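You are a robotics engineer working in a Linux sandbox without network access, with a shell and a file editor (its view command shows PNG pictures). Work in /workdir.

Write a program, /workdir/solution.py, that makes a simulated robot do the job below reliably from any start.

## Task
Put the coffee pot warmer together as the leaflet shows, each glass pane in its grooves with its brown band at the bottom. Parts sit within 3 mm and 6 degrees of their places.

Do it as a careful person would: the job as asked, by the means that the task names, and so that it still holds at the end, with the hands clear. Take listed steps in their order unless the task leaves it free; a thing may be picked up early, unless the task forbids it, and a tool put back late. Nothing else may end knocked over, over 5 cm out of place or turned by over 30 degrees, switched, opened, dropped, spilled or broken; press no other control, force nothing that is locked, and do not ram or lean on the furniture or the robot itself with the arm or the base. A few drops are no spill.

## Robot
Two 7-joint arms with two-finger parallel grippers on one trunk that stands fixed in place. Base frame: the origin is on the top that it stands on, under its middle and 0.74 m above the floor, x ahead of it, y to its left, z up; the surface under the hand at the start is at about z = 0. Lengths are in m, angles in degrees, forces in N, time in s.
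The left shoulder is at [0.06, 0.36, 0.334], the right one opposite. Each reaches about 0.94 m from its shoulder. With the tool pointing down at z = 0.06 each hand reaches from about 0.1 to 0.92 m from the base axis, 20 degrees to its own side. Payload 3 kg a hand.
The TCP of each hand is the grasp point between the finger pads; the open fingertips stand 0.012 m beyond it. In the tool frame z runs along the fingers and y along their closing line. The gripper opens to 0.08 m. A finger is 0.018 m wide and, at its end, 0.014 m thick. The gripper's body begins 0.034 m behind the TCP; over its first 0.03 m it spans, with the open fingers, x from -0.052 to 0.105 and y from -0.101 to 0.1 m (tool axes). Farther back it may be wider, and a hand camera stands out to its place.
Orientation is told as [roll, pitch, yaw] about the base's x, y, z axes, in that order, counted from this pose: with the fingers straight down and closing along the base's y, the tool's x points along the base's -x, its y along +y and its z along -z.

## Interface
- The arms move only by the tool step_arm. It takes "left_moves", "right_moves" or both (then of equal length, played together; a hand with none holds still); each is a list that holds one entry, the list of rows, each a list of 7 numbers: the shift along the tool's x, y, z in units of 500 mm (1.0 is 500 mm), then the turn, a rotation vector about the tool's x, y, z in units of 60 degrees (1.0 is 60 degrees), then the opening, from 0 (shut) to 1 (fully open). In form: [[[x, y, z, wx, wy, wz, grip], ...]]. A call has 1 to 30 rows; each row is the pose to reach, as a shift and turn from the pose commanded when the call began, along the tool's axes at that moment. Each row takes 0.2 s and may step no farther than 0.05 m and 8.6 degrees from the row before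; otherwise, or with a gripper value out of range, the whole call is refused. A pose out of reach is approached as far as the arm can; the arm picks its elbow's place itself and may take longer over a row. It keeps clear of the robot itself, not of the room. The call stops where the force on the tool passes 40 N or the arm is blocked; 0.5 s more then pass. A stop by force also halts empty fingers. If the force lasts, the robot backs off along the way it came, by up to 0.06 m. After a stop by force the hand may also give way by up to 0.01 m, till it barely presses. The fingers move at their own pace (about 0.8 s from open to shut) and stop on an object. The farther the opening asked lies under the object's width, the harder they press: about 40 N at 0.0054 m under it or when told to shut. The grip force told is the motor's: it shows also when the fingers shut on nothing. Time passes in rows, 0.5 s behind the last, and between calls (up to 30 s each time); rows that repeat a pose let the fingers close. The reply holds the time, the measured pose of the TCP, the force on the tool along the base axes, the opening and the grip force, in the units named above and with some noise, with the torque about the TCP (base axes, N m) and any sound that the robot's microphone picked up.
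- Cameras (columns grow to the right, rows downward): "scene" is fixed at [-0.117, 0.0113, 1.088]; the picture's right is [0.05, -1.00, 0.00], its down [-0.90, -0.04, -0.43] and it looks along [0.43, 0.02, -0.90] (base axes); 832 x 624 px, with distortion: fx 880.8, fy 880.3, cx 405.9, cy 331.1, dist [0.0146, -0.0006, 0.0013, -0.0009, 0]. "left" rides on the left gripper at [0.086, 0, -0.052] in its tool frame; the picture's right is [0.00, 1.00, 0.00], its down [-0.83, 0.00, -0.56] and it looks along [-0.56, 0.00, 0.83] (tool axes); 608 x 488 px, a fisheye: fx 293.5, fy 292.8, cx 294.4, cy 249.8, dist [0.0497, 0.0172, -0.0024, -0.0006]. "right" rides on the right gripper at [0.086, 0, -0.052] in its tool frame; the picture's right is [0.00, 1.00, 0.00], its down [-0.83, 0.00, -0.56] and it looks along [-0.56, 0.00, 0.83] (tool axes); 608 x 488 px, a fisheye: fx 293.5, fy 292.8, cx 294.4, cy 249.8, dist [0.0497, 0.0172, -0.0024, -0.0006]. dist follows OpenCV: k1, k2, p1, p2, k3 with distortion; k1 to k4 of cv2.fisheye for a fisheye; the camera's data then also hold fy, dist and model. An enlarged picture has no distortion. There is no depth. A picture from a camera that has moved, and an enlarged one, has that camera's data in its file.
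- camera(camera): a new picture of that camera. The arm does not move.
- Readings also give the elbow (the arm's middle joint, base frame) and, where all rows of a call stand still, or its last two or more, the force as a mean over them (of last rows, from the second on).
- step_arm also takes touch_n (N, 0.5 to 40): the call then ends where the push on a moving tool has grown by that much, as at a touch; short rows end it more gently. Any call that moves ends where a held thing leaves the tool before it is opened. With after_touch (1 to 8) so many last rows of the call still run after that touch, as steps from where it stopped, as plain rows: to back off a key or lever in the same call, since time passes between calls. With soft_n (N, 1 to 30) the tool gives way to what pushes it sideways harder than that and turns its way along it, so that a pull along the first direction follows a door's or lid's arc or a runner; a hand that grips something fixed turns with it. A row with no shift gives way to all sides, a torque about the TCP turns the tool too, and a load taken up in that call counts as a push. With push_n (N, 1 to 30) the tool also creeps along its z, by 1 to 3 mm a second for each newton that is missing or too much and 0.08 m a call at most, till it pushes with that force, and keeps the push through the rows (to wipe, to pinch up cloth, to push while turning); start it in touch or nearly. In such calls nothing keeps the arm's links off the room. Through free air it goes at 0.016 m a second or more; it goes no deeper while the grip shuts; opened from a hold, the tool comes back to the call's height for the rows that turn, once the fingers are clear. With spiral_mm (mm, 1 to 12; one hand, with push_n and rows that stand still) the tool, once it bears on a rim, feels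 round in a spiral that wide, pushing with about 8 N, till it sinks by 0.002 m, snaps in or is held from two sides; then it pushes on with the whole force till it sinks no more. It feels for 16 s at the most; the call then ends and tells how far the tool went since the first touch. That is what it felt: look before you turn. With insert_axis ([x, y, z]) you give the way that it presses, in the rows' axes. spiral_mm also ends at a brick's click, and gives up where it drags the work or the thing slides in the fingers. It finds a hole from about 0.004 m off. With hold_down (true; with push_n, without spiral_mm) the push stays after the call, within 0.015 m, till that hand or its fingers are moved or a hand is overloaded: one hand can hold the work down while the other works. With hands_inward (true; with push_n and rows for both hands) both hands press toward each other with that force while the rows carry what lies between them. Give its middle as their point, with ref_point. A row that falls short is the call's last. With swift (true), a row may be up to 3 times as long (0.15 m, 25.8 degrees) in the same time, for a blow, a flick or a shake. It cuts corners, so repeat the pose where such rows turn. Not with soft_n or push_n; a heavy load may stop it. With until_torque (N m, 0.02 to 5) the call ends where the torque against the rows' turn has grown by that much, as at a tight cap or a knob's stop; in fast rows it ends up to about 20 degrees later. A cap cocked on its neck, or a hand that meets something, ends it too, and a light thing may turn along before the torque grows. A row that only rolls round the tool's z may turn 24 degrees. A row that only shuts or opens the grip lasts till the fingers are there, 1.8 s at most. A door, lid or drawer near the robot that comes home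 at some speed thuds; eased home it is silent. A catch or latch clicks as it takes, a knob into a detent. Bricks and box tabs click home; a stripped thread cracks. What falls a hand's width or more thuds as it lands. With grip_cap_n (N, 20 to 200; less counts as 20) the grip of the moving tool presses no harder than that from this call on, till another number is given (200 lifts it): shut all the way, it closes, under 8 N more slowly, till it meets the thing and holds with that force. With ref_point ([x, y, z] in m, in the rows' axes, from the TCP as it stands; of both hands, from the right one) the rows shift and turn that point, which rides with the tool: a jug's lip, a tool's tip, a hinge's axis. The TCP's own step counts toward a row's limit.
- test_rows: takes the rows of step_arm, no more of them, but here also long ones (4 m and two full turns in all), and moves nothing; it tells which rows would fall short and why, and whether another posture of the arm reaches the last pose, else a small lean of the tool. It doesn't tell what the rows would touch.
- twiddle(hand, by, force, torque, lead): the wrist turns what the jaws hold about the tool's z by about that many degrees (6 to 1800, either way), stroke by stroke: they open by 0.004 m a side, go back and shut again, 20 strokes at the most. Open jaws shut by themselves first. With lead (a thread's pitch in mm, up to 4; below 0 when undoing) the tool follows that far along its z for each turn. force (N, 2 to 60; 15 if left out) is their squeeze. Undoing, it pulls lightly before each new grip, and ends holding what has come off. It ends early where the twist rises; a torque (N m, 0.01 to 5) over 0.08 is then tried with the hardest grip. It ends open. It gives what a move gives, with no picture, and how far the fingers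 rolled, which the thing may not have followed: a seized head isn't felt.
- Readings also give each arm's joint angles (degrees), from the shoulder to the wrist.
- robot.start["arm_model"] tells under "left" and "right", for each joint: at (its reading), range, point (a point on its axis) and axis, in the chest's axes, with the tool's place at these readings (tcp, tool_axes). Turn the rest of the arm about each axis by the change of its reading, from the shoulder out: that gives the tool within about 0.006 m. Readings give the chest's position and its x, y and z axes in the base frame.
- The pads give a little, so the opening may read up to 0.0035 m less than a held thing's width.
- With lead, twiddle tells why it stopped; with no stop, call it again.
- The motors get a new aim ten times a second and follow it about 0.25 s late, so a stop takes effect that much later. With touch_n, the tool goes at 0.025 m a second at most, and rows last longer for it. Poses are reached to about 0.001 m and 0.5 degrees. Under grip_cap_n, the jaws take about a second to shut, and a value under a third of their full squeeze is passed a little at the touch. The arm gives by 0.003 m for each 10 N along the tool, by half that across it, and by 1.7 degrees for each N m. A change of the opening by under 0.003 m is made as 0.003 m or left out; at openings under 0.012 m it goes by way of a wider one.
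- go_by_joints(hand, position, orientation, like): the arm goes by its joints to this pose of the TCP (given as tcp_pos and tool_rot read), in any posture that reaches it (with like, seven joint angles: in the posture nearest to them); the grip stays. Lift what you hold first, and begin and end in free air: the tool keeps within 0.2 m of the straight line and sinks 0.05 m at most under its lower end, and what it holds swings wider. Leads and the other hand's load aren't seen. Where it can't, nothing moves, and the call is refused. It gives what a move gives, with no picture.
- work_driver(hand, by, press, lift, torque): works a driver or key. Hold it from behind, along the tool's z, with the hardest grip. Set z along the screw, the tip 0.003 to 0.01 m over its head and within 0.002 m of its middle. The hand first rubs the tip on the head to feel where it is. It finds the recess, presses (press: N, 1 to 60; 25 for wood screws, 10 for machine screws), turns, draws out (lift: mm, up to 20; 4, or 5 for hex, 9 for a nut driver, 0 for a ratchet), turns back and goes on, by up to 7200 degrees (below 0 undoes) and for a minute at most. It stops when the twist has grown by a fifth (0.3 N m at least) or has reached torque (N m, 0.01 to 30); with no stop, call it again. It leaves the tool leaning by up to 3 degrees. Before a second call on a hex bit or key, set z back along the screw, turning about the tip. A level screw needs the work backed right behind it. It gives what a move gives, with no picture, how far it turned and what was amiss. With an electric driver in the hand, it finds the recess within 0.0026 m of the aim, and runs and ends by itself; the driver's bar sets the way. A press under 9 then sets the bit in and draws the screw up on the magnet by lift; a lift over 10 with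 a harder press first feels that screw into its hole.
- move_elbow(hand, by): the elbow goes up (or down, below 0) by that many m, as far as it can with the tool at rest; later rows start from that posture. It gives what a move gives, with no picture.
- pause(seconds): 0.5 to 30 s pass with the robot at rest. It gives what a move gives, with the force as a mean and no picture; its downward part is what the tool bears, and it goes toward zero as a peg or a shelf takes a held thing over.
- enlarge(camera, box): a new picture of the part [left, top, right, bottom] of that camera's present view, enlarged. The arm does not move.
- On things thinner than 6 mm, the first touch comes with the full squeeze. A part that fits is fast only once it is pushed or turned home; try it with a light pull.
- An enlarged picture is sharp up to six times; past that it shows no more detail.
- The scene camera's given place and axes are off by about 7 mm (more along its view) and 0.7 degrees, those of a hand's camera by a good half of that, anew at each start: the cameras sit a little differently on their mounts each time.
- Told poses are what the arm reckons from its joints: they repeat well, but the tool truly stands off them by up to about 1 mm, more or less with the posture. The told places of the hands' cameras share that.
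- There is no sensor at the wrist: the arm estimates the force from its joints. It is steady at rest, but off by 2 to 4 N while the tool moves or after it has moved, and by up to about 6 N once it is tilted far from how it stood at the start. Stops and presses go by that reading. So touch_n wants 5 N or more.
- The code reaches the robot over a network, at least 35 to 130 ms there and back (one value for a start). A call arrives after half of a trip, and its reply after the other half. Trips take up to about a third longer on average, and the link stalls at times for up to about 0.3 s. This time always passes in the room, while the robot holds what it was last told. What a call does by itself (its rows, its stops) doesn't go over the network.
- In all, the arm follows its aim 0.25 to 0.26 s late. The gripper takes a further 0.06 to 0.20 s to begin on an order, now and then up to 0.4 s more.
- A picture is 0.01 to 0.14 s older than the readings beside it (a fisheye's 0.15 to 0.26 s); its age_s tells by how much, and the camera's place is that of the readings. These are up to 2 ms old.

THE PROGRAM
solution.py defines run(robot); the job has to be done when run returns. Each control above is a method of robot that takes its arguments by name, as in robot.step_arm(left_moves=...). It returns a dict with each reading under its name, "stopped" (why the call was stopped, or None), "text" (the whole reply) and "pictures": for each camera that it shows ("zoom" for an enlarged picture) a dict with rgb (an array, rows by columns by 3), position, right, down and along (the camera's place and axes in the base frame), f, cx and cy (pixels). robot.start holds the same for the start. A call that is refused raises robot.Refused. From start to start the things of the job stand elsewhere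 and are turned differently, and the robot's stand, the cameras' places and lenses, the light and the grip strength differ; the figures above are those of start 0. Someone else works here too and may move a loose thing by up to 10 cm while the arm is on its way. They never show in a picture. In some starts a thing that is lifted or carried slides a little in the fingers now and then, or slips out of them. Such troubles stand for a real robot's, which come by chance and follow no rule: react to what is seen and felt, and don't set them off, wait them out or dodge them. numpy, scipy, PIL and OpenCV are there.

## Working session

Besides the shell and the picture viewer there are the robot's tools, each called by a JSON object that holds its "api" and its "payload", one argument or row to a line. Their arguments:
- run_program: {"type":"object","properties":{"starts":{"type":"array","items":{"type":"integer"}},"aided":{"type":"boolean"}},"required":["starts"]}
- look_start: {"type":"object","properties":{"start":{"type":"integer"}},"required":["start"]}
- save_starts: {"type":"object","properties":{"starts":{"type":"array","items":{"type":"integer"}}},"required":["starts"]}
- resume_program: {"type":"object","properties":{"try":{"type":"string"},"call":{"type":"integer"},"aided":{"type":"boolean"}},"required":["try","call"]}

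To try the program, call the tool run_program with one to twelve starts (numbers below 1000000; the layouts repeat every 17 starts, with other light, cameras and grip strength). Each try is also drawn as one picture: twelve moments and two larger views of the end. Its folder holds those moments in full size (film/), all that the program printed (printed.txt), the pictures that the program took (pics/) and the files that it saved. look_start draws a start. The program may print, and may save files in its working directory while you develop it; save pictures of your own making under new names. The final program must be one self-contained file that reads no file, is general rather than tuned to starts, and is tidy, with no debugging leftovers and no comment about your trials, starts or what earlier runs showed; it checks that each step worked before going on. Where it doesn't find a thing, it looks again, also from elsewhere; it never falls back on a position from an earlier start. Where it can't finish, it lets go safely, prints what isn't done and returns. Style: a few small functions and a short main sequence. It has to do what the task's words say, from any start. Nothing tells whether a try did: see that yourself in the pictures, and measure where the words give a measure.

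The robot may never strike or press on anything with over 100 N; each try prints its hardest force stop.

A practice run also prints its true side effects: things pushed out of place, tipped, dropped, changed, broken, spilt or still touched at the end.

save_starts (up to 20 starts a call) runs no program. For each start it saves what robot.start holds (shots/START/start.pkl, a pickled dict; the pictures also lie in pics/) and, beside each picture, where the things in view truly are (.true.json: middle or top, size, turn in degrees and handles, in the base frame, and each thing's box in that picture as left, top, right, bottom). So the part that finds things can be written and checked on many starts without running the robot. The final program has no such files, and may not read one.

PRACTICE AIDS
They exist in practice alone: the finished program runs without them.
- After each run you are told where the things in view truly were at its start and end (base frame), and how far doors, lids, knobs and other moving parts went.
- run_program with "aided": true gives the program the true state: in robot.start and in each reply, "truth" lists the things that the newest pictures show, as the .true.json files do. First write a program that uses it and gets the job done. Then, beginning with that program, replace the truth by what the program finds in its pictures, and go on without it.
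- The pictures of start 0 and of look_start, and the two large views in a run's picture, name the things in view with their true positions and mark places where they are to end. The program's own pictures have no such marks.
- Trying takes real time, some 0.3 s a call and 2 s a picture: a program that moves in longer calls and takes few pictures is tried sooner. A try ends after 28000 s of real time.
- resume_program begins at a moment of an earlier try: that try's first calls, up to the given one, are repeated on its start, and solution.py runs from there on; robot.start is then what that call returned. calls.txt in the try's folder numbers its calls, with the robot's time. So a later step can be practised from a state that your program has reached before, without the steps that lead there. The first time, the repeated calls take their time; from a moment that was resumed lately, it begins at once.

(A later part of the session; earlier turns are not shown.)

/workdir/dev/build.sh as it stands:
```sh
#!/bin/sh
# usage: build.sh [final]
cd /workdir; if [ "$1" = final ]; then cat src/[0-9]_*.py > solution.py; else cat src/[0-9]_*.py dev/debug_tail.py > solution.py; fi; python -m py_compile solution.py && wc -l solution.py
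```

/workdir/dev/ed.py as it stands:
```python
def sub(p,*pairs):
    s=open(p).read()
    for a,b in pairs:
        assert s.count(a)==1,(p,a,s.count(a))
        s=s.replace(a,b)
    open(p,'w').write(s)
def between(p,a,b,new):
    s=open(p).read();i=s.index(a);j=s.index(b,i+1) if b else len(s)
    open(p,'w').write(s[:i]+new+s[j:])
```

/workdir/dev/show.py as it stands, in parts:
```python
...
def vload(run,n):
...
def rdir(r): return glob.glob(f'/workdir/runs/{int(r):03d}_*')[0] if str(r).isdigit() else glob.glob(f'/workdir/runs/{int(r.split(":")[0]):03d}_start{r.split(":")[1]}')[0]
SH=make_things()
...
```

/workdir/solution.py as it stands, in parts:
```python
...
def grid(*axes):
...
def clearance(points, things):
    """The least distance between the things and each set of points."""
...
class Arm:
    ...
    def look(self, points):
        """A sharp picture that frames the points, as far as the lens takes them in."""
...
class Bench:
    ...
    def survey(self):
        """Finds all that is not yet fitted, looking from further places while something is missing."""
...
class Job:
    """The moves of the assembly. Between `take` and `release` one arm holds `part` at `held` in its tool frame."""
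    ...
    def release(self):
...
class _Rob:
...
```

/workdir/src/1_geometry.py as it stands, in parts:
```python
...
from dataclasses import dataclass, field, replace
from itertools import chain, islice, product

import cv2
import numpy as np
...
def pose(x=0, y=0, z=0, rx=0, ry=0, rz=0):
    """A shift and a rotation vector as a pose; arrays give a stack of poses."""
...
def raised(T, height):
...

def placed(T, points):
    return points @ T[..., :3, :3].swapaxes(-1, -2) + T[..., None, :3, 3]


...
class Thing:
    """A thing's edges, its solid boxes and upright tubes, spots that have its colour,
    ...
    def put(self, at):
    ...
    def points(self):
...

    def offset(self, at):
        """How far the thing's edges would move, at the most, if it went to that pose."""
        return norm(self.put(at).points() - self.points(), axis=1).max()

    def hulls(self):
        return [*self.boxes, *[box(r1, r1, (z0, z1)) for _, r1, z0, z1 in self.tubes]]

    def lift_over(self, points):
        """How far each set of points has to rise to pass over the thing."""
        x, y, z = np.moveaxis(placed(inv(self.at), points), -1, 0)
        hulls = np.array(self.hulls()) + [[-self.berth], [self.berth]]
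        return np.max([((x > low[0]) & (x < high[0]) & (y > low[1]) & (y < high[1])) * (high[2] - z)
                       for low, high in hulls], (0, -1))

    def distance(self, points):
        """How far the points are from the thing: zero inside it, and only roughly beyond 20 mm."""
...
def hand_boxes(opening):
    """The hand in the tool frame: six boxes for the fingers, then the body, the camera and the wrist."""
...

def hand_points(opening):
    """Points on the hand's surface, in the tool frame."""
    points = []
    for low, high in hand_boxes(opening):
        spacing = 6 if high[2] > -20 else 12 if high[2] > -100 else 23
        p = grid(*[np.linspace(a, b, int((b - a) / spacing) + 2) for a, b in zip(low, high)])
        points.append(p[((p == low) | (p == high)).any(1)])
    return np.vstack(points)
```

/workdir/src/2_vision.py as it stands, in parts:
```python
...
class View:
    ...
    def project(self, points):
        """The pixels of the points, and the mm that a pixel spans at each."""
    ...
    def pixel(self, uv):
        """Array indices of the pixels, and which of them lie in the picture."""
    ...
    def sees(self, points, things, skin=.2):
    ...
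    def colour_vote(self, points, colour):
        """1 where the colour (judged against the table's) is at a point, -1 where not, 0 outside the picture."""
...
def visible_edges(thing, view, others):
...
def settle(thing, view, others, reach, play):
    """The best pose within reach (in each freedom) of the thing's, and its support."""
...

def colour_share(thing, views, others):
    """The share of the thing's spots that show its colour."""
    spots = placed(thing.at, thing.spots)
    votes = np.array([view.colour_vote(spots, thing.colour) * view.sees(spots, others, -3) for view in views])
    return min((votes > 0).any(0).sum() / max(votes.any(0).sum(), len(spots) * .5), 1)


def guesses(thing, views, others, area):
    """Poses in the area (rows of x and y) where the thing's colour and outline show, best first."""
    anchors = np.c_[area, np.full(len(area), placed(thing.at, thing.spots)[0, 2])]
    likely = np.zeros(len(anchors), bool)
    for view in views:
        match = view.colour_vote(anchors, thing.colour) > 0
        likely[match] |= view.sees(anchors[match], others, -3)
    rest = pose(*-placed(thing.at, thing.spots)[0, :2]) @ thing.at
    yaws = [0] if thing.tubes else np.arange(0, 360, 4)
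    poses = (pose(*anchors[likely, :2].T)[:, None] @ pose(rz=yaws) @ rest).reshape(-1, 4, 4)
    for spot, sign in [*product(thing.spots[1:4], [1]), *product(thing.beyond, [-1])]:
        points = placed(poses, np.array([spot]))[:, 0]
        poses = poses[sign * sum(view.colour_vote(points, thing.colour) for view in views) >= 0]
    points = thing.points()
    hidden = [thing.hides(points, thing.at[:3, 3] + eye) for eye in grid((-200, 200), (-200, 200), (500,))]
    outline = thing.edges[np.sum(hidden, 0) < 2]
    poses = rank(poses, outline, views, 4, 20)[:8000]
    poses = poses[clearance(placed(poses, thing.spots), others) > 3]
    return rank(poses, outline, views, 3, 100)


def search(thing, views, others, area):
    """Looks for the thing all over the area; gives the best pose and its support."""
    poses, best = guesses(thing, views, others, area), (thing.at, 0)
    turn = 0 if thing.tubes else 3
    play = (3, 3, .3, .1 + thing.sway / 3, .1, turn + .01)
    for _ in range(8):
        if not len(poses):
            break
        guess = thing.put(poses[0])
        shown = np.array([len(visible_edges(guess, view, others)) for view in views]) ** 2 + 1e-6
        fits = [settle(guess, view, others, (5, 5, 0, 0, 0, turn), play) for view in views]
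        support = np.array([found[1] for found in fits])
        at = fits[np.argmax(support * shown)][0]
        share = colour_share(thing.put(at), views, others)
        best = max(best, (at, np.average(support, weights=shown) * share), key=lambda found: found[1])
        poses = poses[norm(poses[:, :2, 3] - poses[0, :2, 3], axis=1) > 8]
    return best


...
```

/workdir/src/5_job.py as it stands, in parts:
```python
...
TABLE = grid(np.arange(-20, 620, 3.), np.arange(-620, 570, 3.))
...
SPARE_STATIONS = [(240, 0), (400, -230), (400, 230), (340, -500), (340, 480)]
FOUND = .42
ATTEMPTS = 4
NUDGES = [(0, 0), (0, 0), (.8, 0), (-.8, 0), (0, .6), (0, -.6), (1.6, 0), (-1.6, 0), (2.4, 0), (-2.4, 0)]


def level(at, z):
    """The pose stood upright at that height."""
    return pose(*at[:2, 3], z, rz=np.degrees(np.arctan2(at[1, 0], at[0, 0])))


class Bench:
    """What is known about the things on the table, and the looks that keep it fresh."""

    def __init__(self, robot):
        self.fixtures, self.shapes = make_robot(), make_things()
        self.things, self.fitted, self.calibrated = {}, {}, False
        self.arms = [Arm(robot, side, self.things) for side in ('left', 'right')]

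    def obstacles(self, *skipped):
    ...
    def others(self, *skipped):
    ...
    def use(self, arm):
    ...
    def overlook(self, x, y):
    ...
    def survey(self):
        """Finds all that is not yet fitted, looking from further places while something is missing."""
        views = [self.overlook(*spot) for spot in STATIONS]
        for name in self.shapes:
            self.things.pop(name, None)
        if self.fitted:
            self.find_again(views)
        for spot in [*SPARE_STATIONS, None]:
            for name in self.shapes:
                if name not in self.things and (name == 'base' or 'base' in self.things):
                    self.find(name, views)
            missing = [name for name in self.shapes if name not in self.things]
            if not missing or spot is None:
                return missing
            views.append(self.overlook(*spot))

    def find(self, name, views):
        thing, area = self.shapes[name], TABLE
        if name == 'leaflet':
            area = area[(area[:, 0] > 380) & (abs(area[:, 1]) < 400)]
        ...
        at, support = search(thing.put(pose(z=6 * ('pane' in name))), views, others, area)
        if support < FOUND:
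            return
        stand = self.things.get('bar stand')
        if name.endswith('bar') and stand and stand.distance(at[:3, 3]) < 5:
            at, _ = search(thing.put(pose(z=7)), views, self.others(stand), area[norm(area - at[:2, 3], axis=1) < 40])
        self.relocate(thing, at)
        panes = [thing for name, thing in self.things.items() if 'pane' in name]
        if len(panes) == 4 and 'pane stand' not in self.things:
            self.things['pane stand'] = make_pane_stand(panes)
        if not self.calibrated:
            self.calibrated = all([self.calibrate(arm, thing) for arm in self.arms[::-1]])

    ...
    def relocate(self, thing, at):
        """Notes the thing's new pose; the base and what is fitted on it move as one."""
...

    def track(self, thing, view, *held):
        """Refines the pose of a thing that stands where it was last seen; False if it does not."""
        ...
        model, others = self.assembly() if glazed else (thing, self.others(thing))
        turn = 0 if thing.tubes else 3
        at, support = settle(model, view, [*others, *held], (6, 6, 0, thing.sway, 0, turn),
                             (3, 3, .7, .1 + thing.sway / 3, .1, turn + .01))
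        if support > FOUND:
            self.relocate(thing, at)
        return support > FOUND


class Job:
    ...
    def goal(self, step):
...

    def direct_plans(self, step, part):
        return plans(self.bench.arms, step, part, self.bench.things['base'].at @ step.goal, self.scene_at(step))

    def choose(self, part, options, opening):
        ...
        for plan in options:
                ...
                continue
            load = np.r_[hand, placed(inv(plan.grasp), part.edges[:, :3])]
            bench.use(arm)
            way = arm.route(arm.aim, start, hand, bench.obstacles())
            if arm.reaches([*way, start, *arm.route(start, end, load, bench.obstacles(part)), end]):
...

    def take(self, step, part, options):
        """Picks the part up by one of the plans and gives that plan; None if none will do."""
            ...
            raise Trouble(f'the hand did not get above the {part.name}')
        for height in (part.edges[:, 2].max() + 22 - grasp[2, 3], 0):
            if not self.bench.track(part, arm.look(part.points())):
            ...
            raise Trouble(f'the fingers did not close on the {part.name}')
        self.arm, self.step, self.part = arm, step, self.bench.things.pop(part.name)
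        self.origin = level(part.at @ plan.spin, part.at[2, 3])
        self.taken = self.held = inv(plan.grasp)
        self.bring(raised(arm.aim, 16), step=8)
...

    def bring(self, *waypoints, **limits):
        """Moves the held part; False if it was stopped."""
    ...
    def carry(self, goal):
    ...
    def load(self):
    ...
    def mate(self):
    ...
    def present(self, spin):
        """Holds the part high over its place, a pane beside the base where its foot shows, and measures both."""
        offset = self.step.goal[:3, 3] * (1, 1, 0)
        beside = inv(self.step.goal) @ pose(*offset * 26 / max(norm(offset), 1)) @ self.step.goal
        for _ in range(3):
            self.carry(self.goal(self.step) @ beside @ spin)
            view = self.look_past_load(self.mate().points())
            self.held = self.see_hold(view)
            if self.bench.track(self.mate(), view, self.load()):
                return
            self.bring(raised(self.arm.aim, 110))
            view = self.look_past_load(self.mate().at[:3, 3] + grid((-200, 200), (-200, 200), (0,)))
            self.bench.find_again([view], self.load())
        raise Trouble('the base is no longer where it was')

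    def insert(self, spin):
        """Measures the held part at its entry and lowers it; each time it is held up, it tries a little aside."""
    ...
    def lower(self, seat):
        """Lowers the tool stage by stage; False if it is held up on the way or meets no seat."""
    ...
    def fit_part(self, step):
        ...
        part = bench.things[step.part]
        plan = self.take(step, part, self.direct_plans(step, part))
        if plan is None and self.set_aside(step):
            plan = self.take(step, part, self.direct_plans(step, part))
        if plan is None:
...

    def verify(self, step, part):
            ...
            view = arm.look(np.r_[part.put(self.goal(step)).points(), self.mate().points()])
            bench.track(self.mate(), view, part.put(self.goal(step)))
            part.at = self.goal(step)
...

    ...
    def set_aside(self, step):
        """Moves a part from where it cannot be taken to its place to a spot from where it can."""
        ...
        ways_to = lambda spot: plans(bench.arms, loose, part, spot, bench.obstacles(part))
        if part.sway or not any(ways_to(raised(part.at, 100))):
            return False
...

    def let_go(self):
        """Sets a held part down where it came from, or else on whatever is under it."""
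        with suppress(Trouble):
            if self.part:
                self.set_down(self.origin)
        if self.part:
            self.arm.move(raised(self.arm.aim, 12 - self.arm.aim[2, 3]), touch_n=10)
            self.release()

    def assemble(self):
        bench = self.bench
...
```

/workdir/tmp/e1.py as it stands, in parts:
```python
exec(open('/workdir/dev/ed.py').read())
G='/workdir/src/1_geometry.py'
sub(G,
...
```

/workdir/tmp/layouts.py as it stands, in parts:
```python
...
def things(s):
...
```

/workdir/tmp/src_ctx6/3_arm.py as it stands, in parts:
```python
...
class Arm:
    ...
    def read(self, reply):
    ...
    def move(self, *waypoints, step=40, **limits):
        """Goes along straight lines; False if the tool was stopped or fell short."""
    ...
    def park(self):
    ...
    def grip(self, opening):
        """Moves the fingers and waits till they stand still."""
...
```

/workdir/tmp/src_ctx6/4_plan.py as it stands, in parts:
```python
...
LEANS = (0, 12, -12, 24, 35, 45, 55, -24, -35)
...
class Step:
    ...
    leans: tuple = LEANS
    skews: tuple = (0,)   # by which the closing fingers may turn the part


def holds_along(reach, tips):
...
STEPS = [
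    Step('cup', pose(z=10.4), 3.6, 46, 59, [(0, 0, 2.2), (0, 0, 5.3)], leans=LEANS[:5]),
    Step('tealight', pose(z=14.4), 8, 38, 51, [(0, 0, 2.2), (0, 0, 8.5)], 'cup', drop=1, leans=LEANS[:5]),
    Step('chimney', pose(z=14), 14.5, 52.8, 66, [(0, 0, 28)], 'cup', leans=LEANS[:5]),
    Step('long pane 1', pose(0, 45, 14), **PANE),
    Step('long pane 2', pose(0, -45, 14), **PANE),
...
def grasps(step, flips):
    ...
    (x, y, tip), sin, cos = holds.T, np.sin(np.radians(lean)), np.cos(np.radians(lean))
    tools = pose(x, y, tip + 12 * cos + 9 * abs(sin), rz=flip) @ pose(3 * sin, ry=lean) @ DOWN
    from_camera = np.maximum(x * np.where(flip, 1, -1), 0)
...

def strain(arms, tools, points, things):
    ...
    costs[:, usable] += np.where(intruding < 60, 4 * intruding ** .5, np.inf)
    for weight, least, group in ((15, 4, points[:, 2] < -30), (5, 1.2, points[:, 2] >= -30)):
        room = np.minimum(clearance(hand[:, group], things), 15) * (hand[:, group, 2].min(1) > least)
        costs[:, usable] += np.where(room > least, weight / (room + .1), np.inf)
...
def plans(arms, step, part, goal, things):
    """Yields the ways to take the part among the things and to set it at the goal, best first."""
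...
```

```bash
cd /workdir; grep -E "test:|TOOK|search tealight" runs/018_start78/log.txt | cut -c1-190 | sed 's/test: //; s/hand would fall short//' | head -24
```

```text
[105s c59]   search tealight 0.70 at[ 79.02 239.99   0.01  -0.  ] err[ 1. -0.  0.] tilt0
[243s c99]   search tealight 0.37 at[531.57 -50.77  -0.02   0.  ] err[ 551.6 -306.8   -0. ] tilt0
[280s c104]   search tealight 0.70 at[-18.75 256.06  -0.07   0.  ] err[ 1.2  0.1 -0.1] tilt0
[319s c108] left : row 10, 11, 12, 13, 14, 15, 16, 17 (row 10: the arm would meet the robot's body; short by 0.138 m and 29.0 degrees; another posture of the arm
[319s c109] right : row 11, 12, 13, 14, 15, 16, 17, 18, 19, 20, 21, 22, 23, 24 (row 11: the arm would meet the robot's body; short by 0.196 m and 95.0 degrees; a
[319s c110] right : row 11, 12, 13, 14, 15, 16, 17, 18, 19, 20, 21, 22, 23, 24 (row 11: the arm would meet the robot's body; short by 0.067 m and 7.0 degrees; an
[319s c111] right : row 11, 12, 13, 14, 15, 16, 17, 18, 19, 20, 21, 22, 23, 24 (row 11: the arm would meet the robot's body; short by 0.197 m and 17.0 degrees; a
[319s c112] right : row 11, 12, 13, 14, 15, 16, 17, 18, 19, 20, 21, 22, 23, 24 (row 11: the arm would meet the robot's body; short by 0.208 m and 76.0 degrees; a
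[319s c113] right : row 11, 12, 13, 14, 15, 16, 17, 18, 19, 20, 21, 22, 23, 24 (row 11: the arm would meet the robot's body; short by 0.166 m and 111.0 degrees; 
[319s c114] right : row 11, 12, 13, 14, 15, 16, 17, 18, 19, 20, 21, 22, 23, 24 (row 11: the arm would meet the robot's body; short by 0.113 m and 10.0 degrees; a
[319s c115] right : row 11, 12, 13, 14, 15, 16, 17, 18, 19, 20, 23, 24 (row 11: the arm would meet the robot's body; short by 0.181 m and 14.0 degrees; another p
[319s c116] left : row 10, 11, 12, 13, 14, 15, 16, 17 (row 10: the arm would meet the robot's body; short by 0.103 m and 19.0 degrees; another posture of the arm
[319s c117] left : row 9, 10, 11, 12, 13, 14, 15, 16, 17 (row 9: the arm would meet the robot's body; short by 0.016 m and 3.0 degrees; another posture of the ar
[319s c118] right : row 10, 11, 12, 13, 14, 15, 16, 17, 18, 19, 20, 21, 22, 23, 24 (row 10: the arm would meet the robot's body; short by 0.005 m and 1.0 degrees
[319s c119] right : row 11, 12, 13, 14, 15, 16, 17, 18, 19, 20, 21, 22, 23, 24 (row 11: the arm would meet the robot's body; short by 0.182 m and 185.0 degrees; 
[319s c120] right : row 11, 12, 13, 14, 15, 16, 17, 18, 19, 20, 21, 22, 23, 24 (row 11: the arm would meet the robot's body; short by 0.198 m and 94.0 degrees; a
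[319s c121] right : row 11, 12, 13, 14, 15, 16, 17, 18, 19, 20, 21, 22, 23, 24 (row 11: the arm would meet the robot's body; short by 0.211 m and 155.0 degrees; 
[319s c122] right : row 11, 12, 13, 14, 15, 16, 17, 18, 19, 20, 21, 22, 23, 24 (row 11: the arm would meet the robot's body; short by 0.203 m and 14.0 degrees; a
[319s c123] right : row 11, 12, 13, 14, 15, 16, 17, 18, 19, 20, 21, 22, 23, 24 (row 11: the arm would meet the robot's body; short by 0.206 m and 50.0 degrees; a
[319s c123] TOOK tealight None
[356s c135] TOOK cup ('right', np.float64(8.3), np.float64(60.0), array([ 0. ,  0. , 17.3,  0. , -0. ,  0. ]))
[396s c157] left : row 10, 11, 12, 13, 14, 15, 16, 17 (row 10: the arm would meet the robot's body; short by 0.138 m and 29.0 degrees; another posture of the arm
[396s c158] right : row 11, 12, 13, 14, 15, 16, 17, 18, 19, 20, 21, 22, 23, 24 (row 11: the arm would meet the robot's body; short by 0.196 m and 95.0 degrees; a
[396s c159] right : row 11, 12, 13, 14, 15, 16, 17, 18, 19, 20, 21, 22, 23, 24 (row 11: the arm would meet the robot's body; short by 0.067 m and 7.0 degrees; an
```

```bash
cd /workdir; export OMP_NUM_THREADS=1; python dev/show.py 18:88 50 51 52 53; cp tmp/show.png tmp/a.png; grep -E "search (long|short) pane" runs/018_start80/log.txt | cut -c1-120 | head -12; python dev/show.py 18:80 1r 2r
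```

```text
[108s c59]   search long pane 1 0.63 at[457.59 130.45   5.91  93.18] err[ 1.2 -2.5 -0.1] tilt0
[108s c59]   search long pane 2 0.50 at[366.41  93.89   6.    94.81] err[-89.6 -39.1  -0.1] tilt0
[108s c59]   search short pane 1 0.71 at[375.63 127.69   6.    93.18] err[-0.3 -0.3 -0.1] tilt0
[108s c59]   search short pane 2 0.56 at[418.39 128.2    6.03  92.95] err[ 1.5 -1.9 -0. ] tilt0
[419s c223]   search long pane 2 0.46 at[369.59 102.68   6.03  91.6 ] err[-127.3  -32.3   -0. ] tilt0
[419s c223]   search short pane 1 0.73 at[377.41 126.13   5.96  93.4 ] err[ 1.4 -1.9 -0.1] tilt0
[419s c223]   search short pane 2 0.62 at[418.71 128.41   6.01  92.95] err[ 1.7 -1.6 -0.1] tilt0
[499s c249]   search long pane 2 0.39 at[365.84  94.82   5.98 -85.79] err[  6.  124.8  -8.1] tilt0
[499s c249]   search short pane 1 0.72 at[377.28 126.29   5.92 -86.56] err[ 1.3 -1.7 -0.1] tilt0
[499s c249]   search short pane 2 0.61 at[418.37 128.45   6.    93.1 ] err[ 1.5 -1.6 -0.1] tilt0
[537s c254]   search long pane 2 0.65 at[497.31 132.7    5.98 -86.65] err[ 1.1 -2.3 -0.1] tilt0
```

View /workdir/tmp/a.png

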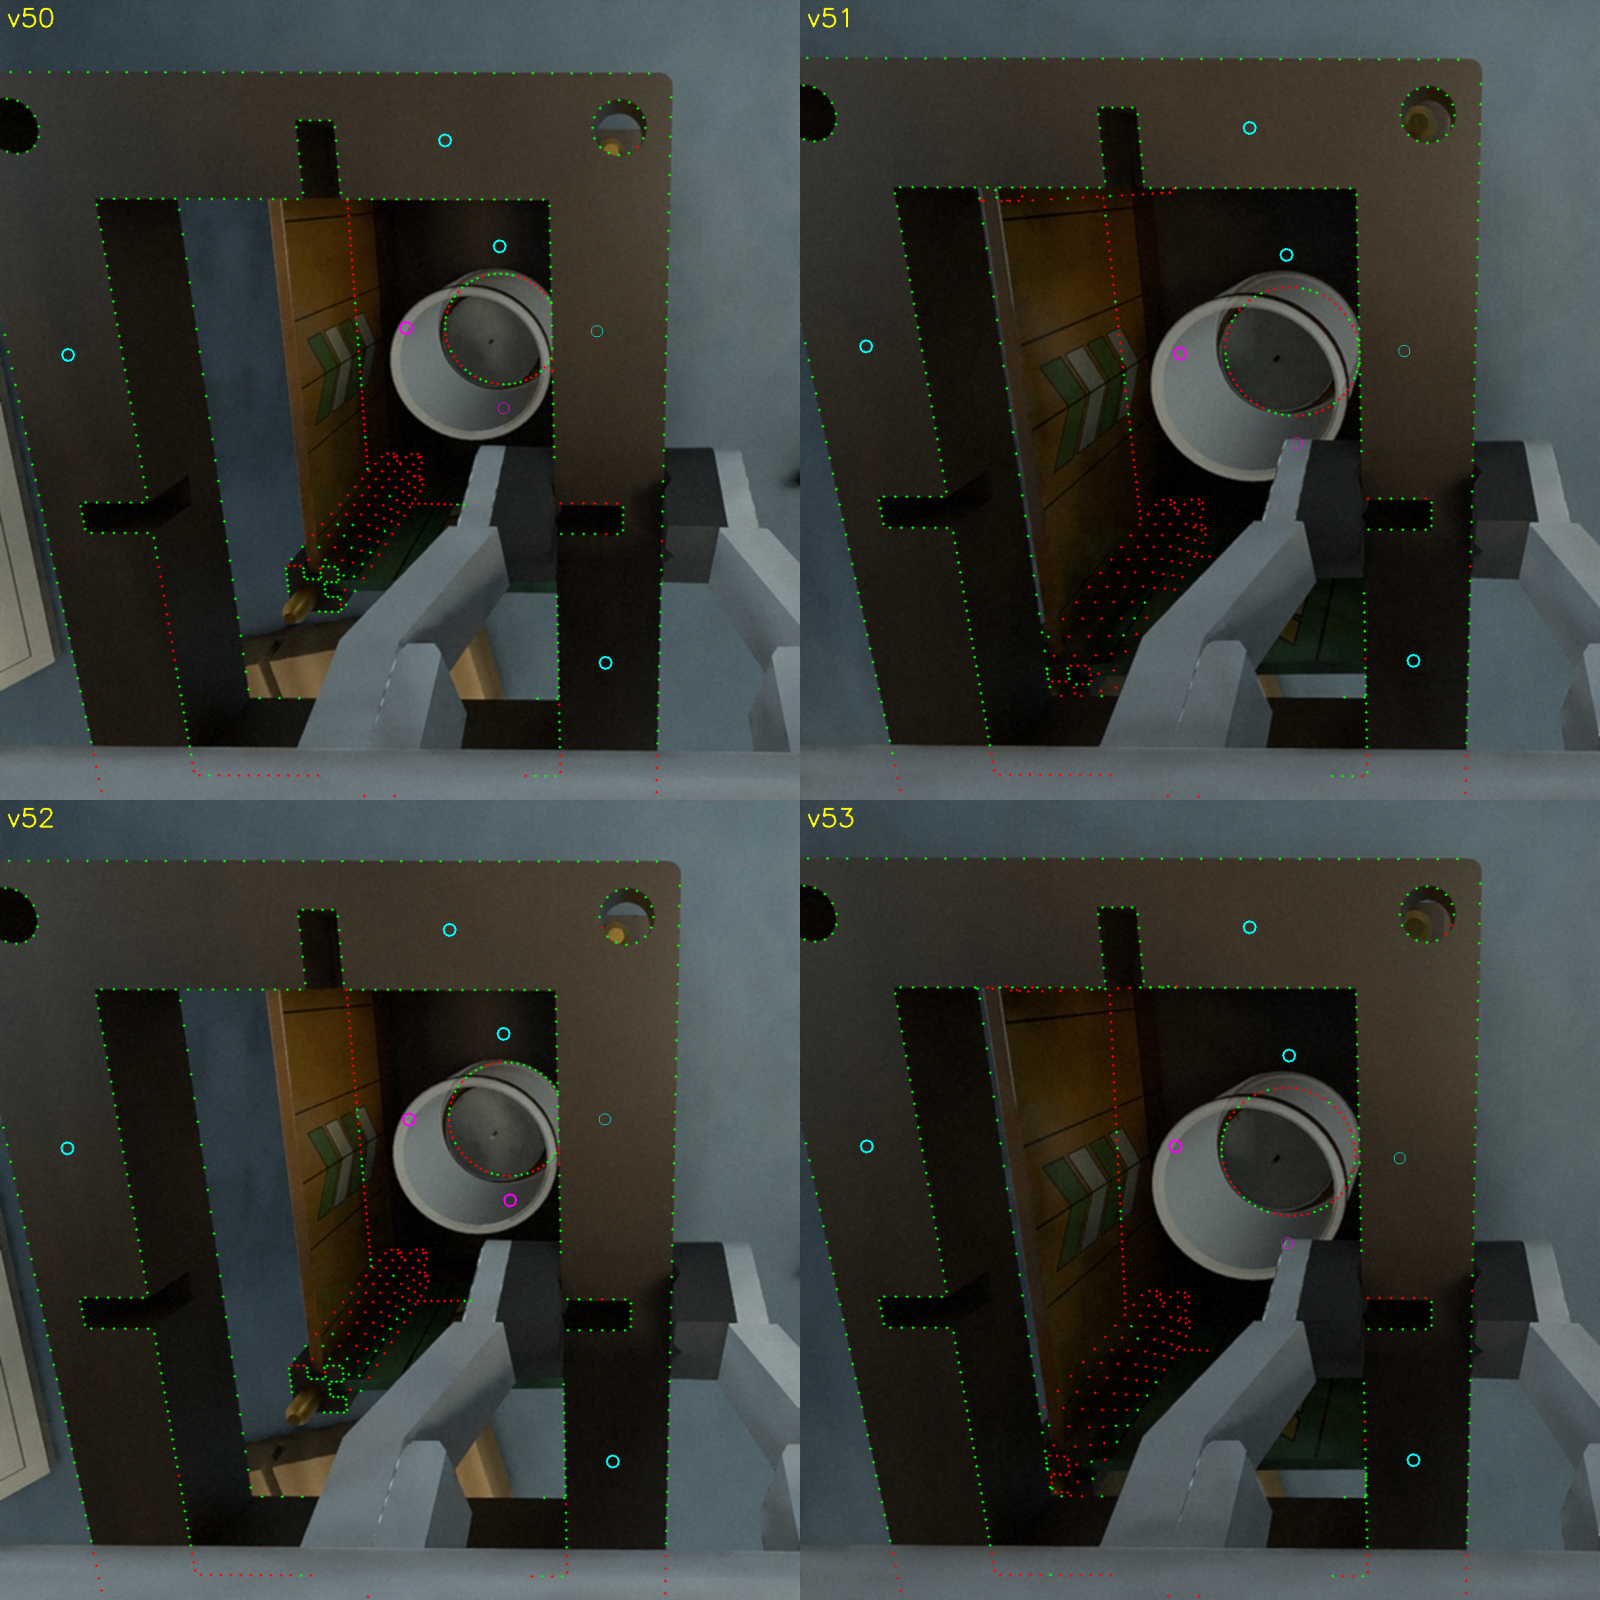

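View /workdir/tmp/show.png

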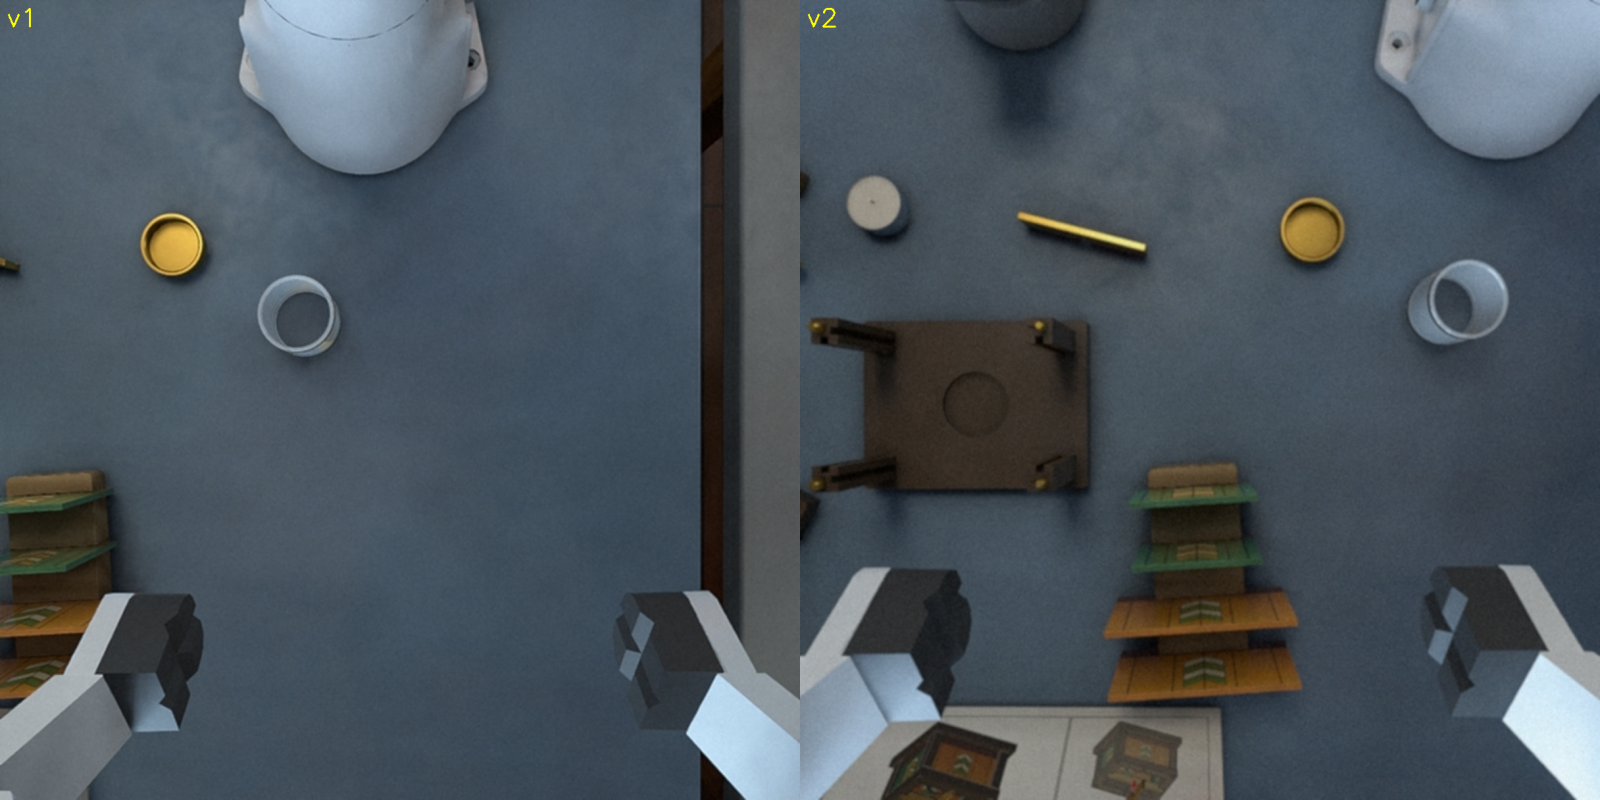

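```bash
cd /workdir; export OMP_NUM_THREADS=1; cat > dev/rep.py <<'E'
"""replay helpers"""
import sys,re; B=sys.argv[1:]; sys.argv=['x']
exec(open('/workdir/dev/show.py').read().split("if __name__")[0])
def mounts(run):
    m={}
    for f in sorted(glob.glob(run+'/v*.pkl'))[12:40]:
        d=pickle.load(open(f,'rb'));m[d['side']]=d['mount']
    return m
def views_of(run,ns):
    m=mounts(run);out=[]
    for n in ns:
        v=vload(run,n);v.arm.mount=m.get(v.d['side'],v.arm.mount);v.n=n;out.append(v)
    return out
def true_pose(o): return pose(*np.array(o['centre'][:2])*1000,o['foot_top_z'][0]*1000,rz=o['yaw'])
E
cat > tmp/t1.py <<'E'
exec(open('/workdir/dev/rep.py').read())
run=rdir('18:80');V=views_of(run,[1,2,3,4]);T=[o for v in V for o in v.d['truth'] if 'orange' in o['name']]
p1=SH['long pane 1'].put(true_pose(T[0]));t=SH['long pane 2'].put(pose(497.3,132.7,6,rz=-86.65));print(T[0]['centre'])
sp=placed(t.at,t.spots)
for v in V:
    idx,ins=v.pixel(v.project(sp)[0]);r,g,b=np.log((v.rgb[idx]+4)/v.arm.table_colour).T
    print(v.n,v.colour_vote(sp,'orange'),v.sees(sp,[p1],-3)*1,(r-b),(g-r),v.colour_vote(placed(t.at,np.array(t.beyond)),'orange'),len(visible_edges(t,v,[p1])),settle(t,v,[p1],(5,5,0,0,0,3),(3,3,.3,2.4,.1,3))[1])
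G=guesses(SH['long pane 2'].put(pose(z=6)),V,[p1],TABLE);d=norm(G[:,:2,3]-t.at[:2,3],axis=1);print(len(G),np.nonzero(d<6)[0][:5],G[:40:4,:2,3])
E
python tmp/t1.py
```

```text
[0.456, 0.133, 0.04]
1 [ 0  1  0 -1  0 -1] [0 0 0 0 0 0] [0.72 0.64 0.12 0.21 0.38 0.22] [-0.38 -0.34 -0.08 -0.11 -0.22 -0.12] [ 0 -1] 29 0.37025979630339273
2 [1 1 1 1 1 1] [1 1 1 1 1 1] [1.28 1.3  1.29 1.13 1.29 1.23] [-0.55 -0.54 -0.53 -0.51 -0.52 -0.52] [-1 -1] 269 0.5255012581638474
3 [-1  0 -1  0 -1  0] [0 0 0 0 0 0] [0.18 0.17 0.21 0.18 0.19 0.18] [-0.09 -0.09 -0.13 -0.1  -0.11 -0.09] [-1  0] 7 0
4 [0 0 0 0 0 0] [0 0 0 0 0 0] [0.14 0.14 0.13 0.13 0.13 0.13] [-0.08 -0.08 -0.07 -0.07 -0.08 -0.07] [0 0] 0 0
5668 [278 301 309 368 388] [[355.43  88.17]
 [365.27  93.89]
 [370.43  94.17]
 [359.27  88.11]
 [403.43 112.17]
 [359.73  87.89]
 [365.27  94.11]
 [360.57  90.83]
 [361.43  94.17]
 [399.57 111.83]]
```

```bash
cd /workdir; for d in runs/017_start{63,64,65,66,67,77} runs/018_start{79,80,81,82,83,84,85,86,87,89}; do echo -n "$(basename $d) "; awk '/TOOK frame \(/{f=1; printf "%s ", $0 ~ /24\.|12\./ ? "lean" : "    "} f&&/settle base/{print} /FITTED frame/{exit}' $d/log.txt | sed -E 's/.*settle base ([0-9.]+) d\[ *([-0-9.]+) +([-0-9.]+) +[-0-9.]+ +[-0-9.]+ +[-0-9.]+ +([-0-9.]+) *\].*/\1(\2 \3 \4)/' | tr '\n' ' '; echo; done; grep -h "settle\|search" runs/018*/log.txt | awk '{for(i=1;i<=NF;i++) if($i=="settle"||$i=="search"){k=$i; n=$(i+1); j=i+2; while($j !~ /^[01]\.[0-9][0-9]$/){ if($j !~ /^[12]$/) n=n" "$j; j++}; print k":"n":"$j}}' | python3 -c "
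import sys,collections,numpy as np
D=collections.defaultdict(list)
for l in sys.stdin: a,b,c=l.strip().split(':');D[a,b].append(float(c))
for k in sorted(D): print(k,len(D[k]),np.percentile(D[k],[0,5,15,50]).round(2))"
```

```text
017_start63 0.70(0.06 0.77 -0.02) 0.56(0.38 -0.13 -0.02) 0.51(-0.1 -0.04 -0.01) 
017_start64 0.59(-1.19 -0.38 -0.21) 0.50(-0.13 0.06 0.05) 0.41(-0.13 -0.47 0.08) 
017_start65 0.69(-0.12 -0.64 -0.05) 0.60(-0.11 -0.18 -0.02) 0.57(0.17 0.18 0.08) 
017_start66 0.65(-1.83 -1.22 0.26) 0.54(0.06 0.03 -0.01) 0.44(-0.34 -3.11 -0.89) 
017_start67 0.64(0.47 1.46 0.13) 0.58(0.05 0.11 -0.12) 0.59(0.4 -0.05 -0.28) 
017_start77 0.61(0.13 0.04 -0.01) 0.53(-0.2 -0.02 -0.03) 0.43(0.23 -0.44 -0.09) 
018_start79 0.62(-1.24 -0.52 0.42) 0.53(-0.39 -0.41 -0.23) 0.42(-2.79 -7.17 -0.27) 
018_start80 0.63(-1.19 -0.78 0.09) 0.56(-0.15 0.11 -0.08) 0.51(-0.04 -0.06 0.16) 
018_start81 0.68(-0.09 0.28 -0.09) 0.56(0.16 -0.08 0.07) 0.44(-0.24 0.39 0.06) 
018_start82 0.63(-0.93 0.59 0.44) 0.54(0.1 0.15 0.16) 0.53(-0.43 -0.68 -0.31) 
018_start83 0.59(-0.12 -2.34 -0.65) 0.51(0.27 -0.06 0.07) 0.31(-2.83 -5.89 0.01) 
018_start84 0.67(-0.54 -1.96 0.05) 0.57(-0.07 -0. 0.) 0.54(-0.17 0.08 0.05) 
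018_start85 0.67(1.19 -2.25 0.01) 0.55(-0.37 -0.13 0.02) 0.59(0.41 0.44 0.1) 
018_start86 0.65(0.11 -2.35 -0.73) 0.58(0.16 0.05 0.02) 0.32(-0.45 -5.74 -2.02) 
018_start87 0.69(0.97 1.05 -0.51) 0.59(0.05 -0.11 0.) 0.40(3.14 6.88 0.29) 
018_start89 0.57(-0.68 0.59 -0.17) 0.52(-0.01 0.08 -0.02) 0.40(-4.47 -6.86 0.34) 
('search', 'bar stand') 26 [0.69 0.7  0.71 0.72]
('search', 'base') 26 [0.48 0.58 0.62 0.66]
('search', 'chimney') 18 [0.78 0.78 0.81 0.83]
('search', 'cup') 14 [0.59 0.59 0.62 0.65]
('search', 'frame') 24 [0.75 0.75 0.75 0.82]
('search', 'leaflet') 26 [0.63 0.66 0.71 0.76]
('search', 'long bar') 28 [0.66 0.75 0.77 0.8 ]
('search', 'long pane') 44 [0.36 0.38 0.48 0.71]
('search', 'short bar') 26 [0.61 0.67 0.69 0.76]
('search', 'short pane') 40 [0.56 0.58 0.61 0.66]
('search', 'tealight') 21 [0.26 0.37 0.38 0.7 ]
('settle', 'base') 519 [0.29 0.39 0.55 0.72]
('settle', 'chimney') 38 [0.05 0.65 0.66 0.72]
('settle', 'cup') 38 [0.04 0.63 0.66 0.78]
('settle', 'frame') 107 [0.8  0.83 0.84 0.88]
('settle', 'long bar') 35 [0.54 0.6  0.64 0.77]
('settle', 'long pane') 67 [0.31 0.67 0.73 0.79]
('settle', 'short bar') 38 [0.45 0.51 0.59 0.73]
('settle', 'short pane') 66 [0.57 0.61 0.65 0.75]
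('settle', 'tealight') 37 [0.19 0.63 0.65 0.72]
```

```bash
cd /workdir; export OMP_NUM_THREADS=1; cp -r src tmp/src_018
python - <<'E'
import sys; sys.path.insert(0,'dev')
from ed import *
p='src/1_geometry.py'
sub(p,("def placed(T, points):",'''def level(T, z):
    """The pose stood upright at that height."""
    return pose(*T[:2, 3], z, rz=np.degrees(np.arctan2(T[1, 0], T[0, 0])))


def placed(T, points):'''),
("""    def lift_over(self, points):
        \"\"\"How far each set of points has to rise to pass over the thing.\"\"\"
        x, y, z = np.moveaxis(placed(inv(self.at), points), -1, 0)
        hulls = np.array(self.hulls()) + [[-self.berth], [self.berth]]
""","""    def on_side(self):
        \"\"\"The pose in which it lies on its side.\"\"\"
        return pose(z=np.vstack(self.hulls())[:, 1].max(), rx=90)

    def lies(self):
        return self.at[2, 2] < .7

    def freedoms(self, shift, lift, tilt, turn, sway):
        \"\"\"Amounts along the table, upward, of tilt and of turn as the six freedoms in the thing's own frame.\"\"\"
        if self.lies():
            return shift, lift, shift, tilt, turn, tilt
        return shift, shift, lift, tilt + sway * self.sway, tilt, tilt if self.tubes else turn

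    def lift_over(self, points):
        \"\"\"How far each set of points has to rise to pass over the thing.\"\"\"
        upright = inv(level(self.at, 0))
        x, y, z = np.moveaxis(placed(upright, points), -1, 0)
        hulls = np.sort(placed(upright @ self.at, np.array(self.hulls())), 1) + [[-self.berth], [self.berth]]
"""),
("""    def offset(self, at):
        \"\"\"How far the thing's edges would move, at the most, if it went to that pose.\"\"\"
        return norm(self.put(at).points() - self.points(), axis=1).max()

""","""    def offset(self, at):
        \"\"\"How far the thing's edges would move, at the most, if it went to that pose.\"\"\"
        return norm(self.put(at).points() - self.points(), axis=1).max()

"""))
p='src/2_vision.py'
sub(p,("    yaws = [0] if thing.tubes else np.arange(0, 360, 4)\n","    yaws = np.arange(0, 180 if thing.lies() else 1, 8) if thing.tubes else np.arange(0, 360, 4)\n"),
("""    turn = 0 if thing.tubes else 3
    play = (3, 3, .3, .1 + thing.sway / 3, .1, turn + .01)
    for _ in range(8):""","""    reach, play = thing.freedoms(5, 0, 0, 3, 0), thing.freedoms(3, .3, .1, 3, .3)
    for _ in range(10):"""),
("settle(guess, view, others, (5, 5, 0, 0, 0, turn), play)","settle(guess, view, others, reach, play)"),("poses[0, :2, 3], axis=1) > 8]","poses[0, :2, 3], axis=1) > 9]"))
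p='src/5_job.py'
between(p,"def level(","class Bench","")
sub(p,("FOUND = .42\n","FOUND, SURE = .42, .57\n"),
("self.find(name, views)","self.find(name, views, SURE if spot else FOUND)"),("def find(self, name, views):","def find(self, name, views, least):"),
("""        if support < FOUND:
            return
        stand = self.things.get('bar stand')
        if name.endswith('bar') and stand and stand.distance(at[:3, 3]) < 5:
            at, _ = search(thing.put(pose(z=7)), views, self.others(stand), area[norm(area - at[:2, 3], axis=1) < 40])
""","""        stand = self.things.get('bar stand')
        if name.endswith('bar') and stand and stand.distance(at[:3, 3]) < 5:
            near = area[norm(area - at[:2, 3], axis=1) < 40]
            at, support = search(thing.put(pose(z=7)), views, self.others(stand), near)
        if support < .72 and name in TOPPLING:
            at, support = max((at, support), search(thing.put(thing.on_side()), views, others, area), key=itemgetter(1))
        if support < least:
            return
"""),
("def track(self, thing, view, *held):","def track(self, thing, view, *held, least=FOUND):"),
("""        turn = 0 if thing.tubes else 3
        at, support = settle(model, view, [*others, *held], (6, 6, 0, thing.sway, 0, turn),
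                             (3, 3, .7, .1 + thing.sway / 3, .1, turn + .01))
        if support > FOUND:
            self.relocate(thing, at)
        return support > FOUND
""","""        at, support = settle(model, view, [*others, *held], thing.freedoms(6, 0, 0, 3, 1), thing.freedoms(3, .7, .1, 3, .3))
        if support > least:
            self.relocate(thing, at)
        return support > least
"""),
("""        for height in (part.edges[:, 2].max() + 22 - grasp[2, 3], 0):""","""        for height in (part.points()[:, 2].max() + 22 - (part.at @ grasp)[2, 3], 0):"""),
("""        self.arm, self.step, self.part = arm, step, self.bench.things.pop(part.name)
        self.origin = level(part.at @ plan.spin, part.at[2, 3])
""","""        if self.part:
            self.origin = level(self.origin, 0)
            self.withdraw()
        else:
            self.origin = part.at @ plan.spin if part.lies() else level(part.at @ plan.spin, part.at[2, 3])
        self.arm, self.step, self.part = arm, step, self.bench.things.pop(part.name)
"""),
("""        \"\"\"Holds the part high over its place, a pane beside the base where its foot shows, and measures both.\"\"\"
""","""        \"\"\"Holds the part high over its place, so far aside that it and the base both show, and measures them.\"\"\"
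"""),
("self.carry(self.goal(self.step) @ beside @ spin)","self.carry(self.goal(self.step) @ beside @ spin @ pose(y=-.6 * inv(self.taken)[1, 3]))"),
("""            if self.bench.track(self.mate(), view, self.load()):
                aim = pose(*(self.goal(step) @ spin)[:2, :2] @ nudge) @ seat()
                if self.lower(aim):
                    return
                self.bring(raised(aim, step.depth + 5), step=8)
""","""            self.bench.track(self.mate(), view, self.load(), least=SURE)
            aim = pose(*(self.goal(step) @ spin)[:2, :2] @ nudge) @ seat()
            if self.lower(aim):
                return
            self.bring(raised(aim, step.depth + 5), step=8)
"""),
("bench.track(self.mate(), view, part.put(self.goal(step)))","bench.track(self.mate(), view, part.put(self.goal(step)), least=SURE)"),
("            bench.use(arm)\n            way =","            if not self.part:\n                bench.use(arm)\n            way ="),
("""        plan = self.take(step, part, self.direct_plans(step, part))
        if plan is None and self.set_aside(step):
""","""        plan = self.hand_over(step, part) if part.lies() and part.boxes else self.take(step, part, self.direct_plans(step, part))
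        if plan is None and not self.part and self.set_aside(step):
"""),
("    def direct_plans(self, step, part):\n        return plans(self.bench.arms, step, part,","    def direct_plans(self, step, part):\n        arms = [arm for arm in self.bench.arms if not self.part or arm is not self.arm]\n        return plans(arms, step, part,"),
("        if part.sway or not any(","        if part.sway or part.lies() and part.boxes or not any("),
("    def let_go(self):\n        \"\"\"Sets a held part down where it came from, or else on whatever is under it.\"\"\"\n        with suppress(Trouble):\n            if self.part:\n",
'''    def hand_over(self, step, part):
        """One hand takes a plate that lies flat by its long edges and holds it upright for the other to take."""
        bench, (x, _, z) = self.bench, part.boxes[0][1]
        if part.sway:
            band_down(part, self.overview(part))
        edgewise = replace(step, rest=part.on_side(), holds=[(x - 10, -z / 2, .4)], width=z, opening=min(z + 20, 80),
                           leans=(0,), skews=(0,))
        plan = self.take(edgewise, part, merge(*[plans(bench.arms, edgewise, part, spot, bench.obstacles(part))
                                                 for spot in MEETING], key=lambda plan: plan.cost))
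        if plan:
            self.carry(plan.goal)
            bench.relocate(part, self.load().at)
            bench.relocate(make_hand(self.arm.width), self.arm.tool)
            return self.take(step, part, self.direct_plans(replace(step, skews=(0,)), part))

    def overview(self, part):
        return self.bench.overlook(*part.points().mean(0)[:2])

    def withdraw(self):
        """The giving hand opens and draws back."""
        self.bench.things.pop('hand')
        self.arm.grip(self.step.opening)
        self.arm.move(self.arm.aim @ pose(z=-90))
        self.arm.park()

    def let_go(self):
        """Sets a held part down where it came from, or else on whatever is under it."""
        with suppress(Trouble):
            if self.part:
                self.bench.use(self.arm)
                for name in ('hand', self.part.name):
                    self.bench.things.pop(name, None)
'''),
("ATTEMPTS = 4\n","ATTEMPTS = 4\nMEETING = pose(400, 0, 230, rz=(0, 30, -30))\nTOPPLING = [step.part for step in STEPS if step.part not in ('cup', 'tealight', 'frame')]\n"))
sub('src/1_geometry.py',("import chain, islice, product\n","import chain, islice, product\nfrom operator import itemgetter\n"),("from itertools","from heapq import merge\nfrom itertools"),
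("def hand_points(opening):",'''def make_hand(opening):
    """The hand as a thing that the other hand has to keep clear of."""
    boxes = hand_boxes(opening)
    return Thing('hand', boxes=[*boxes[:6], *np.add(boxes[6:], [[-10], [10]])])


def hand_points(opening):'''))
sub('src/2_vision.py',("key=lambda found: found[1])","key=itemgetter(1))"),("def colour_share(",'''def band_down(pane, view):
    pass


def colour_share('''))
sub('src/4_plan.py',("    skews: tuple = (0,)   # by which the closing fingers may turn the part\n","    skews: tuple = (0,)   # by which the closing fingers may turn the part\n    rest: np.ndarray = field(default_factory=pose)   # the part's pose in which the holds are told\n"),
("    tools = pose(x, y, tip","    tools = inv(step.rest) @ pose(x, y, tip"),("hand[:, group, 2].min(1) > least)","hand[:, group, 2].min(1) > least - 2)"))
E
grep -n "least - 2" src/4_plan.py
```

```text
74:        room = np.minimum(clearance(hand[:, group], things), 15) * (hand[:, group, 2].min(1) > least - 2)
```

```bash
cd /workdir; export OMP_NUM_THREADS=1
python - <<'E'
import sys; sys.path.insert(0,'dev')
from ed import *
sub('src/4_plan.py',("for weight, least, group in ((15, 4, points[:, 2] < -30), (5, 1.2, points[:, 2] >= -30)):","for weight, least, floor, group in ((15, 4, 4, points[:, 2] < -30), (5, 1.2, 0, points[:, 2] >= -30)):"),("> least - 2)","> floor)"))
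E
cat > dev/topple_tail.py <<'E'

# ---- practice set-up: lay some parts on their sides (dev only)
def _topple(robot):
    job = Job(robot); bench = job.bench
    for arm in bench.arms: arm.move(raised(arm.aim, 370 - arm.aim[2, 3]))
    bench.survey()
    for name in ('long pane 1', 'short bar', 'short pane 1', 'long bar', 'chimney'):
        step = next(s for s in STEPS if s.part == name); part = bench.things[name]
        try:
            spots = grid(np.arange(130, 480, 15), np.arange(-480, 490, 15), (10,))
            room = clearance(spots[:, None], bench.others(part)); spot = spots[room.argmax()]
            at = pose(*spot[:2], rz=(spot[0] * 7 + spot[1] * 3) % 180)
            loose = replace(step, leans=LEANS if part.tubes else (0, 12, -12, 24, -24, 35))
            goal = at @ pose(z=4) @ part.on_side() @ pose(z=-23) if part.tubes else at @ pose(0, 25 * (part.sway > 0), 6) @ pose(rx=10 if part.sway else 24)
            plan = job.take(step, part, plans(bench.arms, loose, part, goal, bench.obstacles(part)))
            if plan is None: continue
            job.carry(plan.goal); job.bring(plan.goal @ inv(job.held), touch_n=12); job.release()
            bench.relocate(part, at @ part.on_side() @ pose(z=-part.edges[:, 2].max() / 2))
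            job.arm.look(part.points())
        except Trouble: job.let_go()
    bench.use(None)
def run(robot): _topple(_Rob(robot))
E
dev/build.sh; cat dev/topple_tail.py >> solution.py
```

```text
1319 solution.py
```

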